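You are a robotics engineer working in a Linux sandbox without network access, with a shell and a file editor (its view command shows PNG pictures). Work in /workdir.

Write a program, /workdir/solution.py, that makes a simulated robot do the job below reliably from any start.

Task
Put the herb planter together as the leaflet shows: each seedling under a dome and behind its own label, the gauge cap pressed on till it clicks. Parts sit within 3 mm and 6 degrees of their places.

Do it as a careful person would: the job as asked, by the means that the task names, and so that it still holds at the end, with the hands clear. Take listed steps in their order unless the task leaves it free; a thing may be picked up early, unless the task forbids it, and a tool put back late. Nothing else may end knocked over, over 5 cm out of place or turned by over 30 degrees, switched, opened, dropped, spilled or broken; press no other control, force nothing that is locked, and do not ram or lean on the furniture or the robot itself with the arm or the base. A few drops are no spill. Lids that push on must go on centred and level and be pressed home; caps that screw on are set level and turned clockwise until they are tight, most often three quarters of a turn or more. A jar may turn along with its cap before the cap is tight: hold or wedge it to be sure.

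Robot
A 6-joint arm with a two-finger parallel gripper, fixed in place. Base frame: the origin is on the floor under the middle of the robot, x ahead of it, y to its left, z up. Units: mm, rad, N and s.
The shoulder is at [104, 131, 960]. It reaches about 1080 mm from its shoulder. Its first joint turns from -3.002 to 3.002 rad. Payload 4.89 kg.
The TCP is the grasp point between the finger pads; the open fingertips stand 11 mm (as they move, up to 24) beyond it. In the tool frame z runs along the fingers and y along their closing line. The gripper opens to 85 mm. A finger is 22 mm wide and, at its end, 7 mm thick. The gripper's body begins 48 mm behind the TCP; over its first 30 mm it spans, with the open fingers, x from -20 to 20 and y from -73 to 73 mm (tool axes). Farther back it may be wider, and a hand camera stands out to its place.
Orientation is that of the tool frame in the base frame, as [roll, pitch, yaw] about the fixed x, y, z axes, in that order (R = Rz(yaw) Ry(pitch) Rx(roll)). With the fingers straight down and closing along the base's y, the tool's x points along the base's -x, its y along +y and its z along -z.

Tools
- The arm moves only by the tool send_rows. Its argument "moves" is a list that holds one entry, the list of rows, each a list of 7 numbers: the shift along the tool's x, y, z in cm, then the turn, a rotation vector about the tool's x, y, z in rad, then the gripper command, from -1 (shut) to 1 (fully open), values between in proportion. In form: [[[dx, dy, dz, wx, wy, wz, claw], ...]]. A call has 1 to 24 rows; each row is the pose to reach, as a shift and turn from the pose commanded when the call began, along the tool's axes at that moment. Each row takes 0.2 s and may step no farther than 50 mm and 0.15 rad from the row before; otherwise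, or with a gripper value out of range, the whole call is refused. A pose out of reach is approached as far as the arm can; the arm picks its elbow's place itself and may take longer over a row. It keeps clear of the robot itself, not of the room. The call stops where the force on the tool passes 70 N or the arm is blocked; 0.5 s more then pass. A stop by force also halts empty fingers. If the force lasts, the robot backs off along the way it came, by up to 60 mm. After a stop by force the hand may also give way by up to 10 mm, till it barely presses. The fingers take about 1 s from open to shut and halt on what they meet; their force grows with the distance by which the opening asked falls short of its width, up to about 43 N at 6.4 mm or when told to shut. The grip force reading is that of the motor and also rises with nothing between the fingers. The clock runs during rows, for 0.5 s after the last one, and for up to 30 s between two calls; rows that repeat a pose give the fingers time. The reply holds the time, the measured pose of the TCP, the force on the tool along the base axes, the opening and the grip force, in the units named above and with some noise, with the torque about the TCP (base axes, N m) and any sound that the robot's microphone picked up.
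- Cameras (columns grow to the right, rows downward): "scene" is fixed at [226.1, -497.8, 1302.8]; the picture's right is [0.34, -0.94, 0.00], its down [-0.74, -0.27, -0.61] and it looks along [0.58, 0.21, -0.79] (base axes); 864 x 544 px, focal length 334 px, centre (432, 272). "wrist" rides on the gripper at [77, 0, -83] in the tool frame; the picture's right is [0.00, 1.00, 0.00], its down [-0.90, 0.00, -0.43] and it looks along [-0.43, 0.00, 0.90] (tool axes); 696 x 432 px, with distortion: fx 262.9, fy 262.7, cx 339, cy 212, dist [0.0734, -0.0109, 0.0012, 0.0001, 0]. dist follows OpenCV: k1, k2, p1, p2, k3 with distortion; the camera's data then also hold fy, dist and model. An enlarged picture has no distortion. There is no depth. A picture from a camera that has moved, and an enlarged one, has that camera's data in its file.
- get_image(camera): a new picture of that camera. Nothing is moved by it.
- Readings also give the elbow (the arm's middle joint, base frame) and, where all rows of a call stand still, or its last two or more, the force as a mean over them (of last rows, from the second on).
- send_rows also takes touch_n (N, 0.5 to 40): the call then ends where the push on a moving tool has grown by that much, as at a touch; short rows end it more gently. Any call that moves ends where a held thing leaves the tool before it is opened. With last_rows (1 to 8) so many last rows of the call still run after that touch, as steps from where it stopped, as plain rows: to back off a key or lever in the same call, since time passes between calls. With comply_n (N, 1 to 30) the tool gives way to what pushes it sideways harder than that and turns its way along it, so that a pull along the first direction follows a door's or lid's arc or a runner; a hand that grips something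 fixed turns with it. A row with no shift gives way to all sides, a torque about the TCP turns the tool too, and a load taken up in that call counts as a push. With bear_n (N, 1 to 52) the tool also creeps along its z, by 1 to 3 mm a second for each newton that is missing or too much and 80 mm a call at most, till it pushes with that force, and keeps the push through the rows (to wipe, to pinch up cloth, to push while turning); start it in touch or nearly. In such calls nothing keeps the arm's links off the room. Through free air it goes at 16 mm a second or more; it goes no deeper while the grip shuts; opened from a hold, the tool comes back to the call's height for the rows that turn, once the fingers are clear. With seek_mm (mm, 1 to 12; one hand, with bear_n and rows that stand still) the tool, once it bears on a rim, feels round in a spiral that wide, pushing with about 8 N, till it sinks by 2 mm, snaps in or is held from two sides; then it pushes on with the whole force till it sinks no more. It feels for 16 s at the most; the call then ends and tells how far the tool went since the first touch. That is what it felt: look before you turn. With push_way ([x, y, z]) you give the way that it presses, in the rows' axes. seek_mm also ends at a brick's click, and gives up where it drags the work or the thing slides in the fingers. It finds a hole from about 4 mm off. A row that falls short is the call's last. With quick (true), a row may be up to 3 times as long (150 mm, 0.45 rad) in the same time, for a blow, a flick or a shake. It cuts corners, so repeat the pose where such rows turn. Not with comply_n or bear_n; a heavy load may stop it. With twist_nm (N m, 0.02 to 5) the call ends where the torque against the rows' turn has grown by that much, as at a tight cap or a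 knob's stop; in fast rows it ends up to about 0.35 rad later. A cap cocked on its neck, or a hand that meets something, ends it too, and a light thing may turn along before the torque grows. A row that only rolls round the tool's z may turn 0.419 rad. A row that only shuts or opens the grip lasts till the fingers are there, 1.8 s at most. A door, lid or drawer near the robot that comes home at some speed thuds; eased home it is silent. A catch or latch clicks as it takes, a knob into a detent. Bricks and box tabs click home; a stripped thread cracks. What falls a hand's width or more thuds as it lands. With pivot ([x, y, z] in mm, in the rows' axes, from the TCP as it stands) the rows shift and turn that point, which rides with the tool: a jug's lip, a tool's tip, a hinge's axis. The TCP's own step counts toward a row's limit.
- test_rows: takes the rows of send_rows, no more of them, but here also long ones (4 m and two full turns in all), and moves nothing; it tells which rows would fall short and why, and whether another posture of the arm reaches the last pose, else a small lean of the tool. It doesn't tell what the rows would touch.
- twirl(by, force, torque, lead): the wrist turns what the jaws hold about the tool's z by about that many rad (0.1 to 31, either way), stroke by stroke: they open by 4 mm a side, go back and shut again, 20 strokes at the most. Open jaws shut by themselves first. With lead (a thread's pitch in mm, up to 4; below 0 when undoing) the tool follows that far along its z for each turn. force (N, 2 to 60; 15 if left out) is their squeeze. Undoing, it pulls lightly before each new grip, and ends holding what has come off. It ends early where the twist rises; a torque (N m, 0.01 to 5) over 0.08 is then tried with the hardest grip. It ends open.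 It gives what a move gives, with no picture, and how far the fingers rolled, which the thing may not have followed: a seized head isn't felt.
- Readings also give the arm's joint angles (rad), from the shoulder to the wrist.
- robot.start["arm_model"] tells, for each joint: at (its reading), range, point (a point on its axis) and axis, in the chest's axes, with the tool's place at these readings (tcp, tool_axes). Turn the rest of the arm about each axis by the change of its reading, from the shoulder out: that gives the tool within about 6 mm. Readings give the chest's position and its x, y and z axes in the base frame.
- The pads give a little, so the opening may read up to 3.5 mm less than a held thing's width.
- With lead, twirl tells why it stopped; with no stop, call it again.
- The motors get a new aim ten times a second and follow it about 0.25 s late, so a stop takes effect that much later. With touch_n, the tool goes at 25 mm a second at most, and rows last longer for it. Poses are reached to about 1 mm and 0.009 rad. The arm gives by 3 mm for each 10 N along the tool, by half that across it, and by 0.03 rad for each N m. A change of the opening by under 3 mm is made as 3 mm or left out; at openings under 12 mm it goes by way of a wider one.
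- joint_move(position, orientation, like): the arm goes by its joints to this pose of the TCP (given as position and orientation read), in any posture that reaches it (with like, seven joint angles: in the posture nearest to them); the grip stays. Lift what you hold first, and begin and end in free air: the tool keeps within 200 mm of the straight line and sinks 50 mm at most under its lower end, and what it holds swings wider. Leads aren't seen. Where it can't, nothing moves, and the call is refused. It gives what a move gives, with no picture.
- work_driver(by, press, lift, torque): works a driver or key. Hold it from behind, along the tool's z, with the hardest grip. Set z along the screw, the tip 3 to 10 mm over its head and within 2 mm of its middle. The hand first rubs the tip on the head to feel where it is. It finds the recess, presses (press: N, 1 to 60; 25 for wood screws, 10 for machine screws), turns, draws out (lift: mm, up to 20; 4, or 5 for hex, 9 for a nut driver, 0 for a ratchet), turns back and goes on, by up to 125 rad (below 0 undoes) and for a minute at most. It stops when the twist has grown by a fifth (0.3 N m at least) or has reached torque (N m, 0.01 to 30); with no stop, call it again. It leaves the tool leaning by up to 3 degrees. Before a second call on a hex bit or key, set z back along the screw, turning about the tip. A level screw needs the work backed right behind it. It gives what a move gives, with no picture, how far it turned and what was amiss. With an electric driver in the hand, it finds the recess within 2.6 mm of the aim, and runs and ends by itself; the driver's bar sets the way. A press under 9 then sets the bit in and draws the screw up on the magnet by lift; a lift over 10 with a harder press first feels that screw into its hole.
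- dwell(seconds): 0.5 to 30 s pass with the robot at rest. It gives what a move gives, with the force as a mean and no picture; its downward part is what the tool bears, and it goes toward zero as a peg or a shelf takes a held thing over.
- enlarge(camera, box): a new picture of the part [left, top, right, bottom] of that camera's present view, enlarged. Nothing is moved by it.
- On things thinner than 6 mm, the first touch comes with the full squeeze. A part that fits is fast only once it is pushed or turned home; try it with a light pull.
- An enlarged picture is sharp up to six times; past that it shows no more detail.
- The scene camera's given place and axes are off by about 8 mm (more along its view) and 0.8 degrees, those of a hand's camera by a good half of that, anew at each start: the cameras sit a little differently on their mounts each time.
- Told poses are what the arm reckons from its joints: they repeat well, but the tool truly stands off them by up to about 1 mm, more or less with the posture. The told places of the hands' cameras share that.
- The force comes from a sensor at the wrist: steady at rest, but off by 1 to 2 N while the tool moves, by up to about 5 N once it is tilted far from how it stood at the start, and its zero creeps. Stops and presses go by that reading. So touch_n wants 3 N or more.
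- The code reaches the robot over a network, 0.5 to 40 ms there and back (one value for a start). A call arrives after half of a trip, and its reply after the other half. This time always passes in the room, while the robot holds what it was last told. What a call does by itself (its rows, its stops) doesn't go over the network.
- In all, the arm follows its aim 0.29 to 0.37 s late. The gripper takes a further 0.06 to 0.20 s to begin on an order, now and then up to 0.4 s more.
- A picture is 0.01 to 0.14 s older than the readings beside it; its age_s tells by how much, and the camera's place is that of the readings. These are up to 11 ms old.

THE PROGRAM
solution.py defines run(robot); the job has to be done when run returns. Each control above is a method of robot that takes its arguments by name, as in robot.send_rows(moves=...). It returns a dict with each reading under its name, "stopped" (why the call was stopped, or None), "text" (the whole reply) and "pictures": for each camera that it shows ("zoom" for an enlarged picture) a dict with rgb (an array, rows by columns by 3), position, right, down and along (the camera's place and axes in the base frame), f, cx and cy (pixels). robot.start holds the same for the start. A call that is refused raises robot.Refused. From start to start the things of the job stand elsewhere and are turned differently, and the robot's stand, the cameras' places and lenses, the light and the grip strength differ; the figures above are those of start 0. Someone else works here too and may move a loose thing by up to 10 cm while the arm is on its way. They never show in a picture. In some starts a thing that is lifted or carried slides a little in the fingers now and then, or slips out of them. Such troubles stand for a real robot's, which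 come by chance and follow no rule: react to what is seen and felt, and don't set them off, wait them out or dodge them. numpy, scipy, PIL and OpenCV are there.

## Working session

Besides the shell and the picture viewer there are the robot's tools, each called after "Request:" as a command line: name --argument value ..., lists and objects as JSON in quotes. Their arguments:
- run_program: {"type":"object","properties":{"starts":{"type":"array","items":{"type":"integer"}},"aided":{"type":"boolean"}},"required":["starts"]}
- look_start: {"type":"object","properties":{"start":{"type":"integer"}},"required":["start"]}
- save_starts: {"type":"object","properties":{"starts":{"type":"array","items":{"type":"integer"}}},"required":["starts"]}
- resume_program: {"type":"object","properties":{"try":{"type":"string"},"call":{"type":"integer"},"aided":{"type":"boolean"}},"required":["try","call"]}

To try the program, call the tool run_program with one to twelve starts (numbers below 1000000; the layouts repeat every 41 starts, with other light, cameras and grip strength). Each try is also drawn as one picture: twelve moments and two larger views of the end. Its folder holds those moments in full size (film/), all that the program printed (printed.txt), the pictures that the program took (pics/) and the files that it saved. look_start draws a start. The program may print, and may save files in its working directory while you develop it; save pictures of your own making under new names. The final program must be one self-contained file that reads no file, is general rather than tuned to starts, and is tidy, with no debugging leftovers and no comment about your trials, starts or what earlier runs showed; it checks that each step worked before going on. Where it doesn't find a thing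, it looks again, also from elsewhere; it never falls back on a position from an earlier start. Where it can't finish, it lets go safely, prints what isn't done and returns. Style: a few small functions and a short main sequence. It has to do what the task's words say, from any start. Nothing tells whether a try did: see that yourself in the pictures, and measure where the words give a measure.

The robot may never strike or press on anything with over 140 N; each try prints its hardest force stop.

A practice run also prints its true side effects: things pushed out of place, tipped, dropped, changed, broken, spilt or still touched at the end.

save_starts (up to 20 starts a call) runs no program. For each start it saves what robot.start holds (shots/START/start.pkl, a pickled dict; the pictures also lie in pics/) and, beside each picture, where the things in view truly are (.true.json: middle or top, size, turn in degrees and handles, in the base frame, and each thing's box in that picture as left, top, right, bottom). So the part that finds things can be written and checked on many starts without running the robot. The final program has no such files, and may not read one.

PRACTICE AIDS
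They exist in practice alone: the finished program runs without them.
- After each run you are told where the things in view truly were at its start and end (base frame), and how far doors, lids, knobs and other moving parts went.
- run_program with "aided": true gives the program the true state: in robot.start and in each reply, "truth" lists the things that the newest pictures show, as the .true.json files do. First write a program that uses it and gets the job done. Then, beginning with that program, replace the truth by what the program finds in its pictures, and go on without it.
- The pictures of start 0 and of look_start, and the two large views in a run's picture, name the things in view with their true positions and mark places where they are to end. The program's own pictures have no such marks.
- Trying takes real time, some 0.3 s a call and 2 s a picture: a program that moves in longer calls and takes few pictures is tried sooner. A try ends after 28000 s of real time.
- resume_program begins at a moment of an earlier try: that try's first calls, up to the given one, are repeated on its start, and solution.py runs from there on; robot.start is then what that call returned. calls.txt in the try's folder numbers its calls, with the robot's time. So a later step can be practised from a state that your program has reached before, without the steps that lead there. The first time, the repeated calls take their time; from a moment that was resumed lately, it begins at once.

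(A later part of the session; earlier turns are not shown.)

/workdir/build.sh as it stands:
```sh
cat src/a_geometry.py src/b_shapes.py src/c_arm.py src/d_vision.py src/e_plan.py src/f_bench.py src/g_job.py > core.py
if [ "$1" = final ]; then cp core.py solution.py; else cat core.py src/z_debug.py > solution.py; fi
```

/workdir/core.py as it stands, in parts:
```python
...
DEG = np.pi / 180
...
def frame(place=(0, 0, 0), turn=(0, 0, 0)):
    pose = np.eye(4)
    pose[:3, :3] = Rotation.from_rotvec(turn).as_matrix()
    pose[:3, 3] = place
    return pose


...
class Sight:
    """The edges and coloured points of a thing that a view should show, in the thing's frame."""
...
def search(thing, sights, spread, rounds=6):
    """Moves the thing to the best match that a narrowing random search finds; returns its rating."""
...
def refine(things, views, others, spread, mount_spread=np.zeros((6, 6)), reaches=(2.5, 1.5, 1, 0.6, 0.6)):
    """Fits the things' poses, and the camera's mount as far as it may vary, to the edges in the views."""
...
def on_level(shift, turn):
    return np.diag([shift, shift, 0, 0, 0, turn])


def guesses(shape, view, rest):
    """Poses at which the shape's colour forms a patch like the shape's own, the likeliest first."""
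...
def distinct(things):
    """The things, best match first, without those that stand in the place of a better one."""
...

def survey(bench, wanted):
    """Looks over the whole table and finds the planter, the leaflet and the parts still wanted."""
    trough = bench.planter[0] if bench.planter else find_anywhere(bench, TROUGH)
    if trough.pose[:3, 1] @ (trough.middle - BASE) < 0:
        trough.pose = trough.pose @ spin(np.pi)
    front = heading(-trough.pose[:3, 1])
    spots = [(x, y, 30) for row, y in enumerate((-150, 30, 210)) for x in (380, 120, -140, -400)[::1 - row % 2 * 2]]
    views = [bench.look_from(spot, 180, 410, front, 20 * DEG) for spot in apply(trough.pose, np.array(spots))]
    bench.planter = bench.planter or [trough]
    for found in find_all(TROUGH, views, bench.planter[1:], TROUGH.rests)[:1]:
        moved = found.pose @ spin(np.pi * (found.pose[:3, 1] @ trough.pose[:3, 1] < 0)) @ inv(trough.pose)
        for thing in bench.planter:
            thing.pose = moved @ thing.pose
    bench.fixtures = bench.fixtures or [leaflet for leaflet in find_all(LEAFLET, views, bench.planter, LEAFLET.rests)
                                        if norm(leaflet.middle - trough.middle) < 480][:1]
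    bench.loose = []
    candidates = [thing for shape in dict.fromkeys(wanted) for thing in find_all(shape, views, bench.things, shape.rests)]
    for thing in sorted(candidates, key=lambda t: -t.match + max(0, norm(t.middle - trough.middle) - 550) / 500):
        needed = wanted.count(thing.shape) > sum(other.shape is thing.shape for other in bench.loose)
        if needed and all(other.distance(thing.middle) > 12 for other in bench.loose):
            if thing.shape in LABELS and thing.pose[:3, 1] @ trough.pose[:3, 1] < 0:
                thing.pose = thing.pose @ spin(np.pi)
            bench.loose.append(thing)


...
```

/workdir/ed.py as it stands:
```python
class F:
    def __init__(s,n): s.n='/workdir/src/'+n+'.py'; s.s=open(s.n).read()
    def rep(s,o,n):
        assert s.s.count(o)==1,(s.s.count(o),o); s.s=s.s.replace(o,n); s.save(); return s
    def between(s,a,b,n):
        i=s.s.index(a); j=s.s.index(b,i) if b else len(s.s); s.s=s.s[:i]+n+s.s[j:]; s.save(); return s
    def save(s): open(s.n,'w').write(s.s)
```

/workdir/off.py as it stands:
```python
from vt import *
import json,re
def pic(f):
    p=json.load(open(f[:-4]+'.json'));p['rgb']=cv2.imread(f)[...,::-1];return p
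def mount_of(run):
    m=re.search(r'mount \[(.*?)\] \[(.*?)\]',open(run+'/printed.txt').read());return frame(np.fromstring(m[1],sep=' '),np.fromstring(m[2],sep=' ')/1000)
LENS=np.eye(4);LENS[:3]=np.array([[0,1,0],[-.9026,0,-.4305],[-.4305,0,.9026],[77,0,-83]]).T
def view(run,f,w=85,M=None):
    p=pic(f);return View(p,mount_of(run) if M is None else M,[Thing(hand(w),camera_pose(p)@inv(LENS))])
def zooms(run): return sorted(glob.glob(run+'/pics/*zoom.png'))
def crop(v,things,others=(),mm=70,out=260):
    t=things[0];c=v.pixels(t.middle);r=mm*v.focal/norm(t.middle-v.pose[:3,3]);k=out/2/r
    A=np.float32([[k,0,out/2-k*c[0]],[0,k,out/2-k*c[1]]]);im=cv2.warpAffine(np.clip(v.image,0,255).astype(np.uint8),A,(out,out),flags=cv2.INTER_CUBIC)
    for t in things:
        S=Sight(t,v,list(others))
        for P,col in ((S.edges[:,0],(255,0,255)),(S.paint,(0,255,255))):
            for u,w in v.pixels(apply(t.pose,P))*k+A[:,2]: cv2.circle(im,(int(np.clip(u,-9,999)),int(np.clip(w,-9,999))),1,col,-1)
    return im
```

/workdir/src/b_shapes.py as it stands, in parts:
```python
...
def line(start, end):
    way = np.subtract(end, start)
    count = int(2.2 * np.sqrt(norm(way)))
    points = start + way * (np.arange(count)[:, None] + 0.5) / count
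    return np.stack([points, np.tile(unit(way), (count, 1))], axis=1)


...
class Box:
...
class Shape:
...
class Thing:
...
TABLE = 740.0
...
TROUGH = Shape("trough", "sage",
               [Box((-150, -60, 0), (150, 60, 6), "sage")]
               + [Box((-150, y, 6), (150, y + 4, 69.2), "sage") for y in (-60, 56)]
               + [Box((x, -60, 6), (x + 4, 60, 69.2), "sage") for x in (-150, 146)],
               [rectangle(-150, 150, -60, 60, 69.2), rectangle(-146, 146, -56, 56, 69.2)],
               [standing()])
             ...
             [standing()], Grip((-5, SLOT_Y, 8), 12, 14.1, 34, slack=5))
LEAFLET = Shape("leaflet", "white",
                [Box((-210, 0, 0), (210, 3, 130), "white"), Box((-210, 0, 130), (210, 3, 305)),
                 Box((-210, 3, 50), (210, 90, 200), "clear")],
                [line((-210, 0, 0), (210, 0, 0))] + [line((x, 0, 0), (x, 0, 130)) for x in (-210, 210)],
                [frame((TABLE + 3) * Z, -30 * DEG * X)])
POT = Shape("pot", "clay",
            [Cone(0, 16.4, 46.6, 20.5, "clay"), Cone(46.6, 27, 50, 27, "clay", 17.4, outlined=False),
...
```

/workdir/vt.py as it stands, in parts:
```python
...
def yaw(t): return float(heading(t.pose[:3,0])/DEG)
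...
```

```bash
cd /workdir && python3 - <<'E'
from ed import F
F('b_shapes').between('LEAFLET = Shape','POT = Shape','''LEAFLET = Shape("leaflet", "white", [Box((-210, 0, 0), (210, 3, 305), "white"), Box((-210, 3, 50), (210, 90, 200), "clear")],
                [line((-210, 0, 0), (210, 0, 0))] + [line((x, 0, 0), (x, 0, 200)) for x in (-210, 210)],
                [frame((TABLE + 3) * Z, -30 * DEG * X)])
''')
f=F('f_bench')
f.between("    bench.fixtures = bench.fixtures or","    bench.loose = []","    bench.fixtures = bench.fixtures or find_leaflet(trough, views)\n")
f.rep('''def survey(''','''def find_leaflet(trough, views):
    """The leaflet that stands behind the trough and faces it, as a list of one or none."""
    def behind(leaflet):
        pose = inv(trough.pose) @ leaflet.pose
        return abs(pose[0, 3]) < 350 and 60 < pose[1, 3] < 400 and pose[0, 0] > 0.8

    guessed = [Thing(LEAFLET, pose) for view in views for pose in guesses(LEAFLET, view, LEAFLET.rests[0])]
    leaflets = list(filter(behind, guessed))[:24]
    for leaflet in leaflets:
        showing = [view for view in views if Sight(leaflet, view, []).shown > 0.3] or views
        search(leaflet, [Sight(leaflet, view, []) for view in showing], on_level(25, 0.1), rounds=7)
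        refine([leaflet], showing, [], on_level(10, 0.05), reaches=(6, 3, 1.5))
    return distinct(leaflets)[:1]


def survey(''')
E
sh build.sh; python3 -c "
from off import *
for run in ['runs/014_start1','runs/015_start1']:
    V=[view(run,f) for f in zooms(run)[7:19]];t0=time.time()
    T=Thing(TROUGH,frame((632,-321,740),-135*DEG*Z));L=find_leaflet(T,V[8:]);print([(l.pose[:3,3],yaw(l),l.match) for l in L],time.time()-t0)
"
```

```text
[(array([ 772.03, -494.77,  743.  ]), -129.84867204000435, np.float64(0.7315021895128156))] 0.4631335735321045
[(array([ 772.25, -494.93,  743.  ]), -129.90808836443261, np.float64(0.7211309349746422))] 0.45914530754089355
```

```bash
cd /workdir && ls && wc -l src/*.py && cat src/a_geometry.py src/b_shapes.py src/c_arm.py
```

```text
build.sh
core.py
data.py
dump.py
ed.py
g1.py
g2.py
g3.py
g4.py
geo.py
lib0.py
lib1.py
lib2.py
mont.py
off.py
off2.py
pics
runs
sheet.py
shots
solution.py
src
start0
tmp
vt.py
vt2.py
vt3.py
vt4.py
vt5.py
vt6.py
   65 src/a_geometry.py
  200 src/b_shapes.py
   96 src/c_arm.py
   56 src/collect.py
  256 src/d_vision.py
  113 src/e_plan.py
  145 src/f_bench.py
  138 src/g_job.py
   63 src/z_debug.py
 1132 total
"""Assembles the herb planter in the leaflet's order, guided by the hand camera and by touch.

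Lengths are in mm and poses are 4x4 matrices. A part's frame has its origin in the middle of its
foot and z up. The planter's frame has x toward the gauge and y toward the back.
"""
from dataclasses import dataclass, field
from itertools import product

import cv2
import numpy as np
from numpy.linalg import inv, norm
from scipy.linalg import block_diag
from scipy.ndimage import maximum_filter
from scipy.optimize import least_squares
from scipy.spatial.transform import Rotation

X, Y, Z = np.eye(3)
DEG = np.pi / 180


class Trouble(Exception):
    """A step could not be done."""


# ---------------------------------------------------------------- geometry

def frame(place=(0, 0, 0), turn=(0, 0, 0)):
    pose = np.eye(4)
    pose[:3, :3] = Rotation.from_rotvec(turn).as_matrix()
    pose[:3, 3] = place
    return pose


def spin(angle):
    return frame(turn=angle * Z)


def shifted(pose, by):
    return frame(by) @ pose


def apply(pose, points):
    return points @ pose[:3, :3].T + pose[:3, 3]


def unit(v):
    return v / np.maximum(norm(v, axis=-1, keepdims=True), 1e-9)


def turn_of(pose):
    return Rotation.from_matrix(pose[:3, :3]).as_rotvec()


def heading(v):
    return np.arctan2(v[1], v[0])


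def wrap(angle):
    return (angle + np.pi) % (2 * np.pi) - np.pi


def leaning(tilt):
    """The tool pointing down, its camera toward +x and its fingers leaning that way by tilt."""
    return frame(turn=np.pi * X) @ frame(turn=tilt * Y)



# ---------------------------------------------------------------- shapes

def ring(z, radius, x=0.0, y=0.0):
    """A level circle as an array of (point, direction) pairs."""
    angle = np.linspace(0, 2 * np.pi, int(20 + radius), endpoint=False)[:, None]
    out = np.cos(angle) * X + np.sin(angle) * Y
    return np.stack([(x, y, z) + radius * out, np.cross(Z, out)], axis=1)


def line(start, end):
    way = np.subtract(end, start)
    count = int(2.2 * np.sqrt(norm(way)))
    points = start + way * (np.arange(count)[:, None] + 0.5) / count
    return np.stack([points, np.tile(unit(way), (count, 1))], axis=1)


def loop(*corners):
    return np.vstack([line(a, b) for a, b in zip(corners, corners[1:] + corners[:1])])


def rectangle(x0, x1, y0, y1, z):
    return loop((x0, y0, z), (x1, y0, z), (x1, y1, z), (x0, y1, z))


def signed_distance(excess):
    return norm(np.maximum(excess, 0), axis=0) + np.minimum(np.max(excess, axis=0), 0)


@dataclass
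class Cone:
    z0: float
    r0: float
    z1: float
    r1: float
    colour: str = ""
    bore: float = -1e3
    outlined: bool = True

    def __post_init__(self):
        radius = max(self.r0, self.r1)
        self.low, self.high = (-radius, -radius, self.z0), (radius, radius, self.z1)

    def distance(self, points):
        r, z = np.hypot(points[..., 0], points[..., 1]), points[..., 2]
        radius = np.interp(z, (self.z0, self.z1), (self.r0, self.r1))
        return signed_distance(np.stack([np.maximum(r - radius, self.bore - r), np.maximum(self.z0 - z, z - self.z1)]))

    def skin(self):
        shares = np.linspace(0.15, 0.85, 2 + int((self.z1 - self.z0) / 15))
        rings = [ring(self.z0 + t * (self.z1 - self.z0), self.r0 + t * (self.r1 - self.r0)) for t in shares]
        rings += [ring(z, (max(self.bore, 0) + r) / 2) for z, r in ((self.z0, self.r0), (self.z1, self.r1))]
        return np.vstack(rings)[::2, 0]

    def outline(self, eye):
        """The two straight edges that show from the eye."""
        radius = self.r0 + (self.r1 - self.r0) * (eye[2] - self.z0) / (self.z1 - self.z0)
        if not self.outlined or abs(radius) > 0.8 * norm(eye[:2]):
            return []
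        sides = [spin(heading(eye) + sign * np.arccos(radius / norm(eye[:2])))[:3, 0] for sign in (1, -1)]
        return [line(self.r0 * side + self.z0 * Z, self.r1 * side + self.z1 * Z) for side in sides]


@dataclass
class Box:
    low: tuple
    high: tuple
    colour: str = ""

    def distance(self, points):
        return signed_distance(np.moveaxis(np.maximum(self.low - points, points - self.high), -1, 0))

    def skin(self):
        faces = []
        for axis in range(3):
            marks = [np.linspace(a, b, 2 * int(np.sqrt(b - a) / 1.7 + 1) + 1)[1::2] for a, b in zip(self.low, self.high)]
            marks[axis] = self.low[axis], self.high[axis]
            faces += product(*marks)
        return np.array(faces, float)

    def corners(self):
        return np.array(list(product(*zip(self.low, self.high))), float)

    def outline(self, eye):
        return []


@dataclass
class Grip:
    """Where a part is held (from foot upward, over length), how wide it is there, and the hand's openings."""
    foot: tuple
    length: float
    width: float
    wide: float
    squeeze: float = 0
    slack: float = 8


@dataclass(eq=False)
class Shape:
    name: str
    colour: str
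    solids: list
    edges: list
    rests: list
    grip: Grip = None
    holder_top: float = 0

    def __post_init__(self):
        self.round = isinstance(self.solids[0], Cone)
        self.skin = np.vstack([solid.skin() for solid in self.solids])
        self.paint = np.vstack([solid.skin() for solid in self.solids if solid.colour == self.colour])
        self.middle = (self.skin.min(axis=0) + self.skin.max(axis=0)) / 2
        self.size = norm(self.skin - self.middle, axis=1).max()


@dataclass(eq=False)
class Thing:
    shape: Shape
    pose: np.ndarray
    match: float = 0

    @property
    def middle(self):
        return apply(self.pose, self.shape.middle)

    @property
    def upright(self):
        return self.pose[2, 2] > 0.8

    def distance(self, points):
        local = apply(inv(self.pose), points)
        return np.min([solid.distance(local) for solid in self.shape.solids], axis=0)


TABLE = 740.0
POT_XS, HOLE_Y, GAUGE_X, SLOT_Y = (-104, -32, 40), 14, 108, -37


def standing(height=0):
    return frame((TABLE + height) * Z)


def lying(z0, r0, z1, r1):
    """The pose in which two rings of a round part lie on the table."""
    slope = np.arctan2(r1 - r0, z1 - z0)
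    return frame((TABLE + r0 * np.cos(slope) - z0 * np.sin(slope)) * Z, (np.pi / 2 - slope) * Y)


def seedling(name, colour, crown):
    return Shape(name, colour, [Cone(0, 14.8, 59.5, 16.5), crown], [ring(59.5, 16.5), ring(0, 14.8)],
                 [standing(5)], Grip((0, 0, 45), 15, 31, 50, squeeze=29.5, slack=11), holder_top=30)


def label(name, colour):
    return Shape(name, colour, [Box((-23, -1.5, 24), (23, 1.5, 48), colour), Box((-6, -1.5, 0), (6, 1.5, 24))],
                 [loop((-23, y, 24), (23, y, 24), (23, y, 48), (-23, y, 48)) for y in (-1.5, 1.5)]
                 + [line((x, y, 4), (x, y, 24)) for x, y in product((-6, 6), (-1.5, 1.5))],
                 [standing(10)], Grip((0, 0, 30), 18, 2.7, 22, slack=11), holder_top=30)


TROUGH = Shape("trough", "sage",
               [Box((-150, -60, 0), (150, 60, 6), "sage")]
               + [Box((-150, y, 6), (150, y + 4, 69.2), "sage") for y in (-60, 56)]
               + [Box((x, -60, 6), (x + 4, 60, 69.2), "sage") for x in (-150, 146)],
               [rectangle(-150, 150, -60, 60, 69.2), rectangle(-146, 146, -56, 56, 69.2)],
               [standing()])
DECK = Shape("deck", "white",
             [Box((-143, -53, 0), (143, 53, 5), "white"), Box((-133.7, -44, 5), (69.7, -30, 20), "white")],
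             [rectangle(-143, 143, -53, 53, 5), ring(5, 10.65, GAUGE_X, HOLE_Y)]
             + [ring(5, 21.2, x, HOLE_Y) for x in POT_XS]
             + [rectangle(x - 6.85, x + 6.85, SLOT_Y - 3.6, SLOT_Y + 3.6, 20) for x in POT_XS],
             [standing()], Grip((-5, SLOT_Y, 8), 12, 14.1, 34, slack=5))
LEAFLET = Shape("leaflet", "white", [Box((-210, 0, 0), (210, 3, 305), "white"), Box((-210, 3, 50), (210, 90, 200), "clear")],
                [line((-210, 0, 0), (210, 0, 0))] + [line((x, 0, 0), (x, 0, 200)) for x in (-210, 210)],
                [frame((TABLE + 3) * Z, -30 * DEG * X)])
POT = Shape("pot", "clay",
            [Cone(0, 16.4, 46.6, 20.5, "clay"), Cone(46.6, 27, 50, 27, "clay", 17.4, outlined=False),
             Cone(46.6, 27, 58, 27, "clay", 24.9)],
            [ring(58, 27), ring(58, 25.4), ring(46.6, 27), ring(50, 17.4), ring(0, 16.4)],
            [standing()], Grip((0, 0, 46), 12, 52, 72, squeeze=48, slack=6))
SEEDLINGS = [seedling("basil seedling", "leaf", Cone(72, 14, 88, 8, "leaf", outlined=False)),
             seedling("purple basil seedling", "purple", Cone(72, 14, 88, 8, "purple", outlined=False)),
             seedling("chive seedling", "blade", Cone(62, 5, 94, 9, "blade", outlined=False))]
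TUBE = Shape("gauge tube", "blue", [Cone(0, 10, 26, 10), Cone(26, 10, 88, 10, "blue", 6.5)], [ring(88, 10), ring(88, 8), ring(0, 10)],
             [standing(10)], Grip((0, 0, 64), 24, 19.5, 40), holder_top=36)
FLOAT = Shape("gauge float", "red", [Cone(0, 5.5, 30, 5.5), Cone(30, 2, 90.7, 2), Cone(90.7, 5.5, 105.6, 5.5, "red")],
              [ring(105.6, 5.5), ring(90.7, 5.5), ring(30, 5.5)],
              [standing(10)], Grip((0, 0, 89), 17, 10.8, 32), holder_top=36)
CAP = Shape("gauge cap", "blue",
            [Cone(0, 13, 10.7, 13, "blue"), Cone(10.7, 10.5, 49.7, 10.5, "clear"), Cone(49.7, 10.5, 53.6, 10.4, "blue")],
            [ring(0, 13), ring(10.7, 13), ring(49.7, 10.5), ring(53.6, 10.4)],
            [standing(), lying(0, 13, 54, 10.5)], Grip((0, 0, 20), 34, 20.7, 42))
DOME = Shape("dome", "white",
             [Cone(0, 23.65, 55.6, 23.65, "clear"), Cone(55.6, 23.65, 64.6, 7.5, "clear", outlined=False),
              Cone(64.6, 7.5, 74.4, 7.4, "white")],
             [ring(55.6, 23.65), ring(0, 23.65), ring(64.6, 7.5), ring(74.4, 7.4)],
             [standing()], Grip((0, 0, 65.5), 9.5, 15.3, 36))
LABELS = [label("basil label", "green"), label("purple basil label", "purple"), label("chive label", "yellow")]

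# ---------------------------------------------------------------- the arm

BASE = np.array([60.0, 0.0, 960.0])
UPPER_ARM, FOREARM, WRIST_ASIDE, WRIST_LINK, HAND_LENGTH = 425.0, 392.0, 133.5, 100.0, 242.0


@dataclass
class Posture:
    swing: float
    roll: float
    reachable: bool
    balls: np.ndarray


def posture(tool):
    """The first and last joint angles at a tool pose, and balls that cover wrist and forearm."""
    along = tool[:3, 2]
    wrist = tool[:3, 3] - HAND_LENGTH * along - BASE
    swing = heading(wrist) - np.arcsin(min(1, WRIST_ASIDE / norm(wrist[:2])))
    out = np.array([np.cos(swing), np.sin(swing), 0])
    aside = np.cross(Z, out)
    link = unit(np.cross(along, aside))
    roll = np.arctan2(np.cross(-link, tool[:3, 0]) @ along, -link @ tool[:3, 0])
    knuckle = wrist - WRIST_LINK * link - WRIST_ASIDE * aside
    span = norm(knuckle)
    bend = np.arccos(np.clip((UPPER_ARM**2 + span**2 - FOREARM**2) / (2 * UPPER_ARM * span), -1, 1))
    rise = np.arctan2(knuckle[2], knuckle @ out) + bend
    elbow = UPPER_ARM * (np.cos(rise) * out + np.sin(rise) * Z)
    centres = np.vstack([np.linspace(elbow, knuckle, 6), np.linspace(knuckle, wrist - WRIST_LINK * link, 3),
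                         wrist, wrist + 50 * along]) + BASE
    reachable = 240 < span < UPPER_ARM + FOREARM - 6 and abs(roll) < 2.93 and abs(along @ aside) < 0.9
    return Posture(swing, roll, reachable, np.column_stack([centres, np.full(len(centres), 55)]))


def glide(start, end, step, turn_step=0.14):
    """Poses on the straight way from start to end, turning the way round that the last joint allows."""
    a, b = posture(start), posture(end)
    quat = Rotation.from_matrix((end @ inv(start))[:3, :3]).as_quat()
    wanted = (b.swing - a.swing) - (b.roll - a.roll)
    twist = wanted + wrap(2 * np.arctan2(quat[2], quat[3]) - wanted)
    lean = turn_of(inv(spin(twist) @ start) @ end)
    way = end[:3, 3] - start[:3, 3]
    count = int(max(1, np.ceil(norm(way) / step), np.ceil(np.hypot(twist, norm(lean)) * 1.05 / turn_step)))
    poses = []
    for t in np.arange(1, count + 1) / count:
        pose = spin(twist * t) @ start @ frame(turn=lean * t)
        pose[:3, 3] = start[:3, 3] + way * t
        poses.append(pose)
    return poses


class Arm:
    """Sends absolute poses as rows and keeps track of the pose last commanded."""

    def __init__(self, robot):
        self.robot = robot
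        self.reading = robot.start
        self.aim = self.pose
        self.opening = self.width
        self.free_moves = 1

    @property
    def pose(self):
        return frame(self.reading["position"], Rotation.from_euler("xyz", self.reading["orientation"]).as_rotvec())

    @property
    def width(self):
        return self.reading["gripper_width"]

    def send(self, poses, **options):
        """Runs through the poses; False if the robot stopped on the way."""
        claw = float(np.clip(self.opening / 42.5 - 1, -1, 1))
        for first in range(0, len(poses), 20):
            steps = [inv(self.aim) @ pose for pose in poses[first:first + 20]]
            rows = [[*map(float, step[:3, 3] / 10), *map(float, turn_of(step)), claw] for step in steps]
            self.reading = self.robot.send_rows(moves=[rows], **options)
            self.aim = self.aim @ steps[-1]
            if self.reading["stopped"]:
                self.aim, self.free_moves = self.pose, 1
                return False
        return True

    def move(self, target, step=40, **options):
        """Goes straight to the target in rows of that length; False if it did not get there."""
        if not self.send(glide(self.aim, target, step) + [target], **options):
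            return False
        miss = inv(self.aim) @ self.pose
        self.free_moves = self.free_moves + 1 if norm(miss[:3, 3]) < 4 else 1
        self.aim = self.aim @ frame(miss[:3, 3] / self.free_moves, turn_of(miss) / self.free_moves)
        return self.free_moves > 1

    def grip(self, opening):
        self.opening = opening
        self.send([self.aim])
```

```bash
cd /workdir && cat src/d_vision.py src/e_plan.py
```

```text
# ---------------------------------------------------------------- vision

# For each colour: its hue, how far the hue may stray, and the ranges of saturation and brightness.
COLOURS = {"sage": (145, 50, 0.05, 0.7, 0.1, 9), "clay": (13, 10, 0.5, 9, 0.05, 9), "red": (2, 13, 0.45, 9, 0.2, 9),
           "blue": (214, 22, 0.22, 9, 0.05, 9), "green": (105, 35, 0.3, 9, 0.15, 9), "leaf": (100, 30, 0.3, 9, 0.33, 9),
           "blade": (110, 40, 0.3, 9, 0.04, 0.3), "purple": (300, 40, 0.22, 9, 0.08, 9),
           "yellow": (51, 9.5, 0.44, 9, 0.2, 9), "white": (0, 360, 0.001, 0.14, 0.55, 9)}


def ramp(excess, softness):
    return np.clip(0.5 + excess / softness, 0, 1)


def camera_pose(picture):
    return np.vstack([np.column_stack([picture[key] for key in ("right", "down", "along", "position")]), (0, 0, 0, 1)])


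class View:
    """An enlarged picture, with maps of its edge directions and colours."""

    def __init__(self, picture, mount, blockers=()):
        self.told = camera_pose(picture)
        self.pose, self.blockers = self.told @ mount, list(blockers)
        self.focal, self.centre = picture["f"], np.array([picture["cx"], picture["cy"]]) - 0.5
        self.image = cv2.GaussianBlur(picture["rgb"].astype(np.float32), (0, 0), 0.8)
        self.hsv = cv2.cvtColor(self.image / 255, cv2.COLOR_RGB2HSV)
        self.colours = {}
        log = np.log(cv2.GaussianBlur(self.image, (0, 0), 0.8) + 25)
        slope = cv2.Sobel(log, -1, 1, 0, scale=1 / 8) + 1j * cv2.Sobel(log, -1, 0, 1, scale=1 / 8)
        twice = (slope**2).sum(axis=2)
        self.edges = twice / (np.abs(twice) + 0.003)
        self.edges = self.edges * 0.6 + 0.4 * (blurred(self.edges.real, 2) + 1j * blurred(self.edges.imag, 2))

    def colour(self, name):
        """How well each pixel has that colour, from 0 to 1."""
        if name not in self.colours:
            hue, spread, palest, richest, darkest, lightest = COLOURS[name]
            h, s, v = np.moveaxis(self.hsv, 2, 0)
            self.colours[name] = (ramp(1 - abs((h - hue + 180) % 360 - 180) / spread, 0.6)
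                                  * ramp((s + 0.002) / palest - 1, 0.45) * ramp(1 - s / richest, 0.8)
                                  * ramp(v / darkest - 1, 0.8) * ramp(1 - v / lightest, 0.6))
        return self.colours[name]

    def pixels(self, points):
        local = (points - self.pose[:3, 3]) @ self.pose[:3, :3]
        return local[..., :2] / np.maximum(local[..., 2:], 1) * self.focal + self.centre

    def point(self, pixel, height):
        ray = self.pose[:3, :3] @ np.append((pixel - self.centre) / self.focal, 1)
        return self.pose[:3, 3] + ray * (height - self.pose[2, 3]) / ray[2]

    def holds(self, pixels, margin=0):
        return ((pixels > margin) & (pixels < np.array(self.image.shape[1::-1]) - 1 - margin)).all(axis=-1)

    def read(self, layer, pixels):
        inside = self.holds(pixels)
        columns, rows = np.moveaxis(np.round(pixels * inside[..., None]).astype(int), -1, 0)
        return layer[rows, columns] * inside


def blurred(layer, sigma):
    return cv2.GaussianBlur(np.ascontiguousarray(layer, np.float32), (0, 0), sigma)


def visible(points, eye, things):
    """Which points have nothing between them and the eye."""
    seen = np.ones(len(points), bool)
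    for thing in things:
        if norm(np.cross(thing.middle - eye, unit(points - eye)), axis=1).min(initial=1e9) > thing.shape.size + 5:
            continue
        back = inv(thing.pose)
        starts = apply(back, points)
        rays = apply(back, eye) - starts + 1e-6
        for solid in (solid for solid in thing.shape.solids if solid.colour != "clear"):
            crossings = np.sort([(solid.low - starts) / rays, (solid.high - starts) / rays], axis=0)
            enter, leave = crossings[0].max(axis=1).clip(0), crossings[1].min(axis=1).clip(None, 0.8)
            hit = np.nonzero(seen & (enter < leave))[0]
            inside = starts[hit] + np.linspace(enter[hit], leave[hit], 24)[..., None] * rays[hit]
            seen[hit] = solid.distance(inside).min(axis=0) > -0.15
    return seen


class Sight:
    """The edges and coloured points of a thing that a view should show, in the thing's frame."""

    def __init__(self, thing, view, others):
        shape, eye = thing.shape, view.pose[:3, 3]
        others = [other for other in view.blockers + others if other is not thing]
        self.view, self.colour = view, view.colour(shape.colour)
        edges = np.vstack(shape.edges + [e for s in shape.solids for e in s.outline(apply(inv(thing.pose), eye))])
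        points, paint = apply(thing.pose, edges[:, 0]), apply(thing.pose, shape.paint)
        facing = visible(points, eye, [thing]) & (points[:, 2] > TABLE + shape.holder_top * thing.upright - 3)
        painted = visible(paint, eye, [thing]) & (thing.distance(paint + unit(eye - paint)) > 0.25)
        self.edges = edges[facing & visible(points, eye, others)]
        self.paint = shape.paint[painted & visible(paint, eye, others)]
        self.shown = min(view.holds(view.pixels(apply(thing.pose, seen))).sum() / max(there.sum(), 1)
                         for seen, there in ((self.edges[:, 0], facing), (self.paint, painted)))

    def rate(self, poses):
        """For each pose, how well the edges and the colour match the picture, each up to 1."""
        def pixels(points):
            return self.view.pixels(points @ poses[:, :3, :3].transpose(0, 2, 1) + poses[:, None, :3, 3])

        def mean(values, at):
            return values.sum(axis=1) / np.maximum(self.view.holds(at).sum(axis=1), 0.6 * at.shape[1] + 4)

        at, paint = pixels(self.edges[:, 0]), pixels(self.paint)
        way = unit(pixels(self.edges.sum(axis=1)) - at) @ (1, -1j)
        edges = mean(-(self.view.read(self.view.edges, at) * way**2).real, at)
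        return edges, mean(self.view.read(self.colour, paint), paint)

    def match(self, pose):
        edges, colour = np.clip(self.rate(pose[None]), 0, 1)[:, 0]
        return edges * ramp(colour - 0.2, 0.4)


def varied(thing, changes):
    """The thing's pose, shifted and turned about its middle by each row of changes."""
    poses = np.tile(np.eye(4), (len(changes), 1, 1))
    poses[:, :3, :3] = Rotation.from_rotvec(changes[:, 3:]).as_matrix()
    poses[:, :3, 3] = changes[:, :3] + thing.middle - poses[:, :3, :3] @ thing.middle
    return poses @ thing.pose


def search(thing, sights, spread, rounds=6):
    """Moves the thing to the best match that a narrowing random search finds; returns its rating."""
    noise = np.random.default_rng(0).normal
    best = np.zeros((1, 6))
    for shrink in 0.55 ** np.arange(rounds):
        changes = np.vstack([best, np.repeat(best, 240 // len(best), axis=0) + noise(size=(240, len(spread))) * shrink @ spread])
        ratings = np.mean([sum(sight.rate(varied(thing, changes))) for sight in sights], axis=0)
        best = changes[np.argsort(-ratings)[:12]]
    thing.pose = varied(thing, best[:1])[0]
    return ratings.max()


def edge_offsets(thing, sight, reach):
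    """Finds each edge within reach (mm) in the picture.

    Returns the points, the ways across their edges, and the offsets found that way, all in mm.
    """
    view = sight.view
    points = apply(thing.pose, sight.edges[:, 0])
    rays = points - view.pose[:3, 3]
    across = unit(np.cross(rays, sight.edges[:, 1] @ thing.pose[:3, :3].T))
    at = view.pixels(points)
    normal = unit(view.pixels(points + sight.edges[:, 1] @ thing.pose[:3, :3].T) - at)[:, ::-1] * (1, -1)
    scale = ((view.pixels(points + across) - at) * normal).sum(axis=1)
    window = max(2.5, reach * np.median(abs(scale)))
    steps = np.arange(-window - 1, window + 1.01, 0.5)
    track = at[:, None] + steps[:, None] * normal[:, None]
    sideways = normal[:, None, ::-1] * (2, -2)
    profile = sum(cv2.remap(view.image, (track + k * sideways).astype(np.float32), None, cv2.INTER_LINEAR)
                  for k in (-1, 0, 1))
    slope = norm(profile[:, 2:] - profile[:, :-2], axis=2)
    peak = (slope * np.exp(-0.5 * (steps[1:-1] / window) ** 2)).argmax(axis=1).clip(1, slope.shape[1] - 2)
    before, top, after = (slope[np.arange(len(peak)), peak + k] for k in (-1, 0, 1))
    found = (top > np.maximum(before, after)) & (top > 6) & view.holds(at, window + 4)
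    offsets = steps[peak + 1] + 0.25 * (before - after) / np.minimum(before - 2 * top + after, -1e-6)
    return points[found], across[found], offsets[found] / scale[found]


def refine(things, views, others, spread, mount_spread=np.zeros((6, 6)), reaches=(2.5, 1.5, 1, 0.6, 0.6)):
    """Fits the things' poses, and the camera's mount as far as it may vary, to the edges in the views."""
    spreads = block_diag(*[spread] * len(things), mount_spread)
    strayed = np.zeros(len(spreads))
    for reach in reaches:
        slopes, offsets = [np.zeros((0, len(spreads)))], [np.zeros(0)]
        for (k, thing), view in product(enumerate(things), views):
            sight = Sight(thing, view, others)
            if len(sight.edges):
                points, across, offset = edge_offsets(thing, sight, reach)
                slope = np.zeros((len(points), spreads.shape[1]))
                slope[:, 6 * k:6 * k + 6] = np.hstack([across, np.cross(points - thing.middle, across)])
                slope[:, -6:] = -np.hstack([across @ view.pose[:3, :3],
                                            np.cross(points - view.pose[:3, 3], across) @ view.pose[:3, :3]])
                slopes.append(slope @ spreads.T)
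                offsets.append(offset)
        slopes, offsets, step = np.vstack(slopes), np.hstack(offsets), np.zeros(len(spreads))
        for _ in range(5):
            weighted = slopes.T / ((0.3 * reach) ** 2 + (offsets - slopes @ step) ** 2) / 8
            step = np.linalg.solve(weighted @ slopes + np.eye(len(step)), weighted @ offsets - strayed)
        strayed += step
        *changes, mount_change = (step @ spreads).reshape(-1, 6)
        for thing, change in zip(things, changes):
            thing.pose = varied(thing, change[None])[0]
        for view in views:
            view.pose = view.pose @ frame(mount_change[:3], mount_change[3:])
    for thing in things:
        thing.match = np.mean([Sight(thing, view, others).match(thing.pose) for view in views])


def on_level(shift, turn):
    return np.diag([shift, shift, 0, 0, 0, turn])


def guesses(shape, view, rest):
    """Poses at which the shape's colour forms a patch like the shape's own, the likeliest first."""
    centre = apply(rest, shape.paint).mean(axis=0)
    count = 1 if shape.round and rest[2, 2] > 0.8 else 24
    poses = [spin(2 * np.pi * k / count) @ shifted(rest, -centre) for k in range(count)]
    middle = view.point(np.array(view.image.shape[1::-1]) / 2, centre[2])
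    patches = np.array([view.pixels(middle + apply(pose, shape.paint)) - view.pixels(middle) for pose in poses])
    shrink = max(1, np.percentile(norm(patches, axis=2), 95) / 12)
    layer = cv2.resize(view.colour(shape.colour), None, fx=1 / shrink, fy=1 / shrink, interpolation=cv2.INTER_AREA)
    responses = []
    for patch in patches / shrink:
        kernel = np.histogram2d(*patch.T[::-1], bins=np.arange(-30.5, 31), density=True)[0]
        kernel = blurred(kernel, 1) - blurred(kernel, min(6, 1.3 * patch.std()))
        responses.append(cv2.filter2D(layer, -1, kernel, borderType=cv2.BORDER_CONSTANT))
    responses = np.array(responses)
    peaks = (responses == maximum_filter(responses, (5, 9, 9), mode="wrap")) & (responses > max(0.04, responses.max() / 3))
    return [shifted(poses[k], view.point((np.array([column, row]) + 0.5) * shrink, centre[2]))
            for k, row, column in np.argwhere(peaks)[np.argsort(-responses[peaks])]]


def detect(shape, view, others, rests):
    """The things of that shape that the view shows in one of the resting poses."""
    found = []
    for rest in rests:
        spread = on_level(2 + 0.06 * shape.size, 0 if shape.round and rest[2, 2] > 0.8 else 0.12)
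        things = [Thing(shape, pose) for pose in guesses(shape, view, rest)]
        for thing in [t for t in things if all(other.distance(t.middle) > 8 for other in others)][:12]:
            if search(thing, [Sight(thing, view, others)], spread) > 0.5:
                refine([thing], [view], others, spread)
                found.append(thing)
    return distinct(found)


def distinct(things):
    """The things, best match first, without those that stand in the place of a better one."""
    kept = []
    for thing in sorted(things, key=lambda t: -t.match):
        if thing.match > 0.12 and all(norm((thing.middle - k.middle)[:2]) > 0.6 * k.shape.size for k in kept):
            kept.append(thing)
    return kept


def fit_mount(views, sightings):
    """How the camera truly sits on the hand, from where one thing seems to lie in several views."""
    thing = Thing(sightings[0].shape, sightings[0].pose)
    points = thing.shape.skin
    pixels = [view.pixels(apply(seen.pose, points)) for view, seen in zip(views, sightings)]

    def errors(x):
        thing.pose = frame((x[6], x[7], TABLE), x[8] * Z)
        for view in views:
            view.pose = view.told @ frame(x[:3], x[3:6])
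        return np.hstack([(view.pixels(apply(thing.pose, points)) - at).ravel() for view, at in zip(views, pixels)])

    guess = [*np.zeros(6), *thing.pose[:2, 3], heading(thing.pose[:3, 0])]
    errors(least_squares(errors, guess, x_scale="jac").x)
    refine([thing], views, [], np.diag([3, 3, 0.3, 0.002, 0.002, 0.03]), np.diag([3, 3, 3, 0.01, 0.01, 0.01]))
    return inv(views[0].told) @ views[0].pose, thing


# ---------------------------------------------------------------- planning

def fingertip(opening):
    """How far the fingertips stand beyond the TCP."""
    return 11 + 53.8 * (np.sqrt(1 - ((opening / 2 - 5.2) / 57.15) ** 2) - 0.758)


def hand(opening):
    """The gripper and its camera, in the tool frame."""
    half, tip = opening / 2, fingertip(opening)
    solids = [Box((-20, -half - 42, tip - 74), (20, half + 42, tip - 60)), Box((-20, -66, -95), (20, 66, tip - 74)),
              Cone(-200, 45, -63, 43), Box((40, -20, -130), (100, 20, -86)), Box((-65, -20, -145), (-40, 20, -100))]
    for width, thickness, first, last in (11, 7.5, 0, 20), (12, 14, 20, 36), (14, 24, 36, 45), (14, 32, 45, 60):
        solids += [Box((-width, y, tip - last), (width, y + thickness, tip - first)) for y in (half, -half - thickness)]
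    return Shape("hand", "", solids, [], [])


def hull(shape):
    """Points all over a shape, its corners included."""
    return np.vstack([shape.skin] + [solid.corners() for solid in shape.solids if isinstance(solid, Box)])


def gaps(tool, points, things, floor=TABLE):
    """The least distance of the arm and of points that ride with the tool from the floor and from each thing."""
    balls = posture(tool).balls
    points = np.vstack([apply(tool, points), balls[:, :3]])
    radii = np.pad(balls[:, 3], (len(points) - len(balls), 0))
    found = [(points[:, 2] - radii).min() - floor]
    for thing in things:
        near = norm(points - thing.middle, axis=1) < thing.shape.size + radii + 25
        if near.any():
            found.append((thing.distance(points[near]) - radii[near]).min())
    return np.array(found)


def awkwardness(tool, points, things):
    """How cramped a working pose is; infinite if the arm cannot take it or rise from it."""
    if not all(posture(shifted(tool, rise * Z)).reachable for rise in (0, 110)):
        return np.inf
    room = gaps(tool, points, things)
    if room.min() < 0.5:
        return np.inf
    return (np.maximum(0, 14 - room) ** 2).sum() + 3 * posture(tool).roll ** 2


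def grasps(shape, tilt):
    """The tool poses, in the part's frame, that hold it with the fingers leaning by tilt."""
    grip, dip = shape.grip, abs(np.sin(tilt))
    toward_corner = np.clip(11 - (grip.length - 9) / max(dip, 1e-3), 0, 8)
    contact = frame((np.sign(tilt) * toward_corner, 0, -fingertip(grip.width)))
    return [frame(grip.foot + (11 - toward_corner) * dip * Z) @ spin(turn) @ leaning(tilt) @ contact
            for turn in np.arange(0, 360, 10 if shape.round else 180) * DEG]


def best_seating(shape, grasp, seat, things):
    """The cost and the part's pose for putting it in its seat; a round part may be turned at will."""
    points = hull(hand(shape.grip.width + shape.grip.slack))
    seats = [seat @ spin(turn) for turn in np.arange(0, 360, 10 if shape.round else 360) * DEG]
    return min(((awkwardness(pose @ grasp, points, things), pose) for pose in seats), key=lambda option: option[0])


def best_grasp(part, seat, things):
    """The grasp that best suits both the part's place and its seat."""
    points, others = hull(hand(part.shape.grip.wide)), [thing for thing in things if thing is not part]
    least, best = np.inf, None
    for tilt in sorted(range(-80, 81, 5), key=abs):
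        if tilt**2 / 8 > least:
            break
        options = [(awkwardness(part.pose @ g, points, others), g) for g in grasps(part.shape, tilt * DEG)]
        for cost, grasp in sorted(options, key=lambda option: option[0])[:1 if part.shape.round else 2]:
            if cost < least:
                cost += tilt**2 / 8 + best_seating(part.shape, grasp, seat, others)[0]
                if cost < least:
                    least, best = cost, grasp
    if best is None:
        raise Trouble(f"no grasp reaches the {part.shape.name}")
    return best


def raised(tool, level):
    """The pose lifted to that level, and drawn in toward the robot as far as its reach demands."""
    tool = shifted(tool, max(0, level - tool[2, 3]) * Z)
    inward = unit((BASE - tool[:3, 3]) * (1, 1, 0))
    return next((pose for pose in (shifted(tool, way * inward) for way in range(0, 300, 10))
                 if posture(pose).reachable), tool)


def route(start, goal, points, things, floor):
    """The corners of the lowest way up, across and down that keeps clear of everything."""
    def room(a, b, height):
        return min(gaps(pose, points, things, height).min() if posture(pose).reachable else -1
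                   for pose in glide(a, b, 15))

    least = min(room(start, start, TABLE), room(goal, goal, TABLE), 12) - 1
    for level in min(start[2, 3], goal[2, 3]) + np.arange(0, 400, 20):
        a, b = raised(start, level), raised(goal, level)
        if room(a, b, floor) > 14 and min(room(start, a, TABLE), room(b, goal, TABLE)) > max(least, -0.5):
            return [a, b, goal]
    return None


def viewpoint(target, distance, side, slant, turn=0):
    """A tool pose that looks down at the target from that side, or from nearer the robot if need be."""
    tool = spin(side + np.pi) @ frame(turn=-slant * Y) @ spin(np.pi + turn) @ leaning(12 * DEG)
    sight = np.array([77, 0, -83]) + distance * np.array([-np.sin(12 * DEG), 0, np.cos(12 * DEG)])
    axis = unit(np.cross(Z, BASE - target))
    for lean in np.arange(0, 70, 4) * DEG:
        pose = frame(target, lean * axis) @ tool @ frame(-sight)
        if posture(pose).reachable:
            return pose
    raise Trouble("a place cannot be looked at")
```

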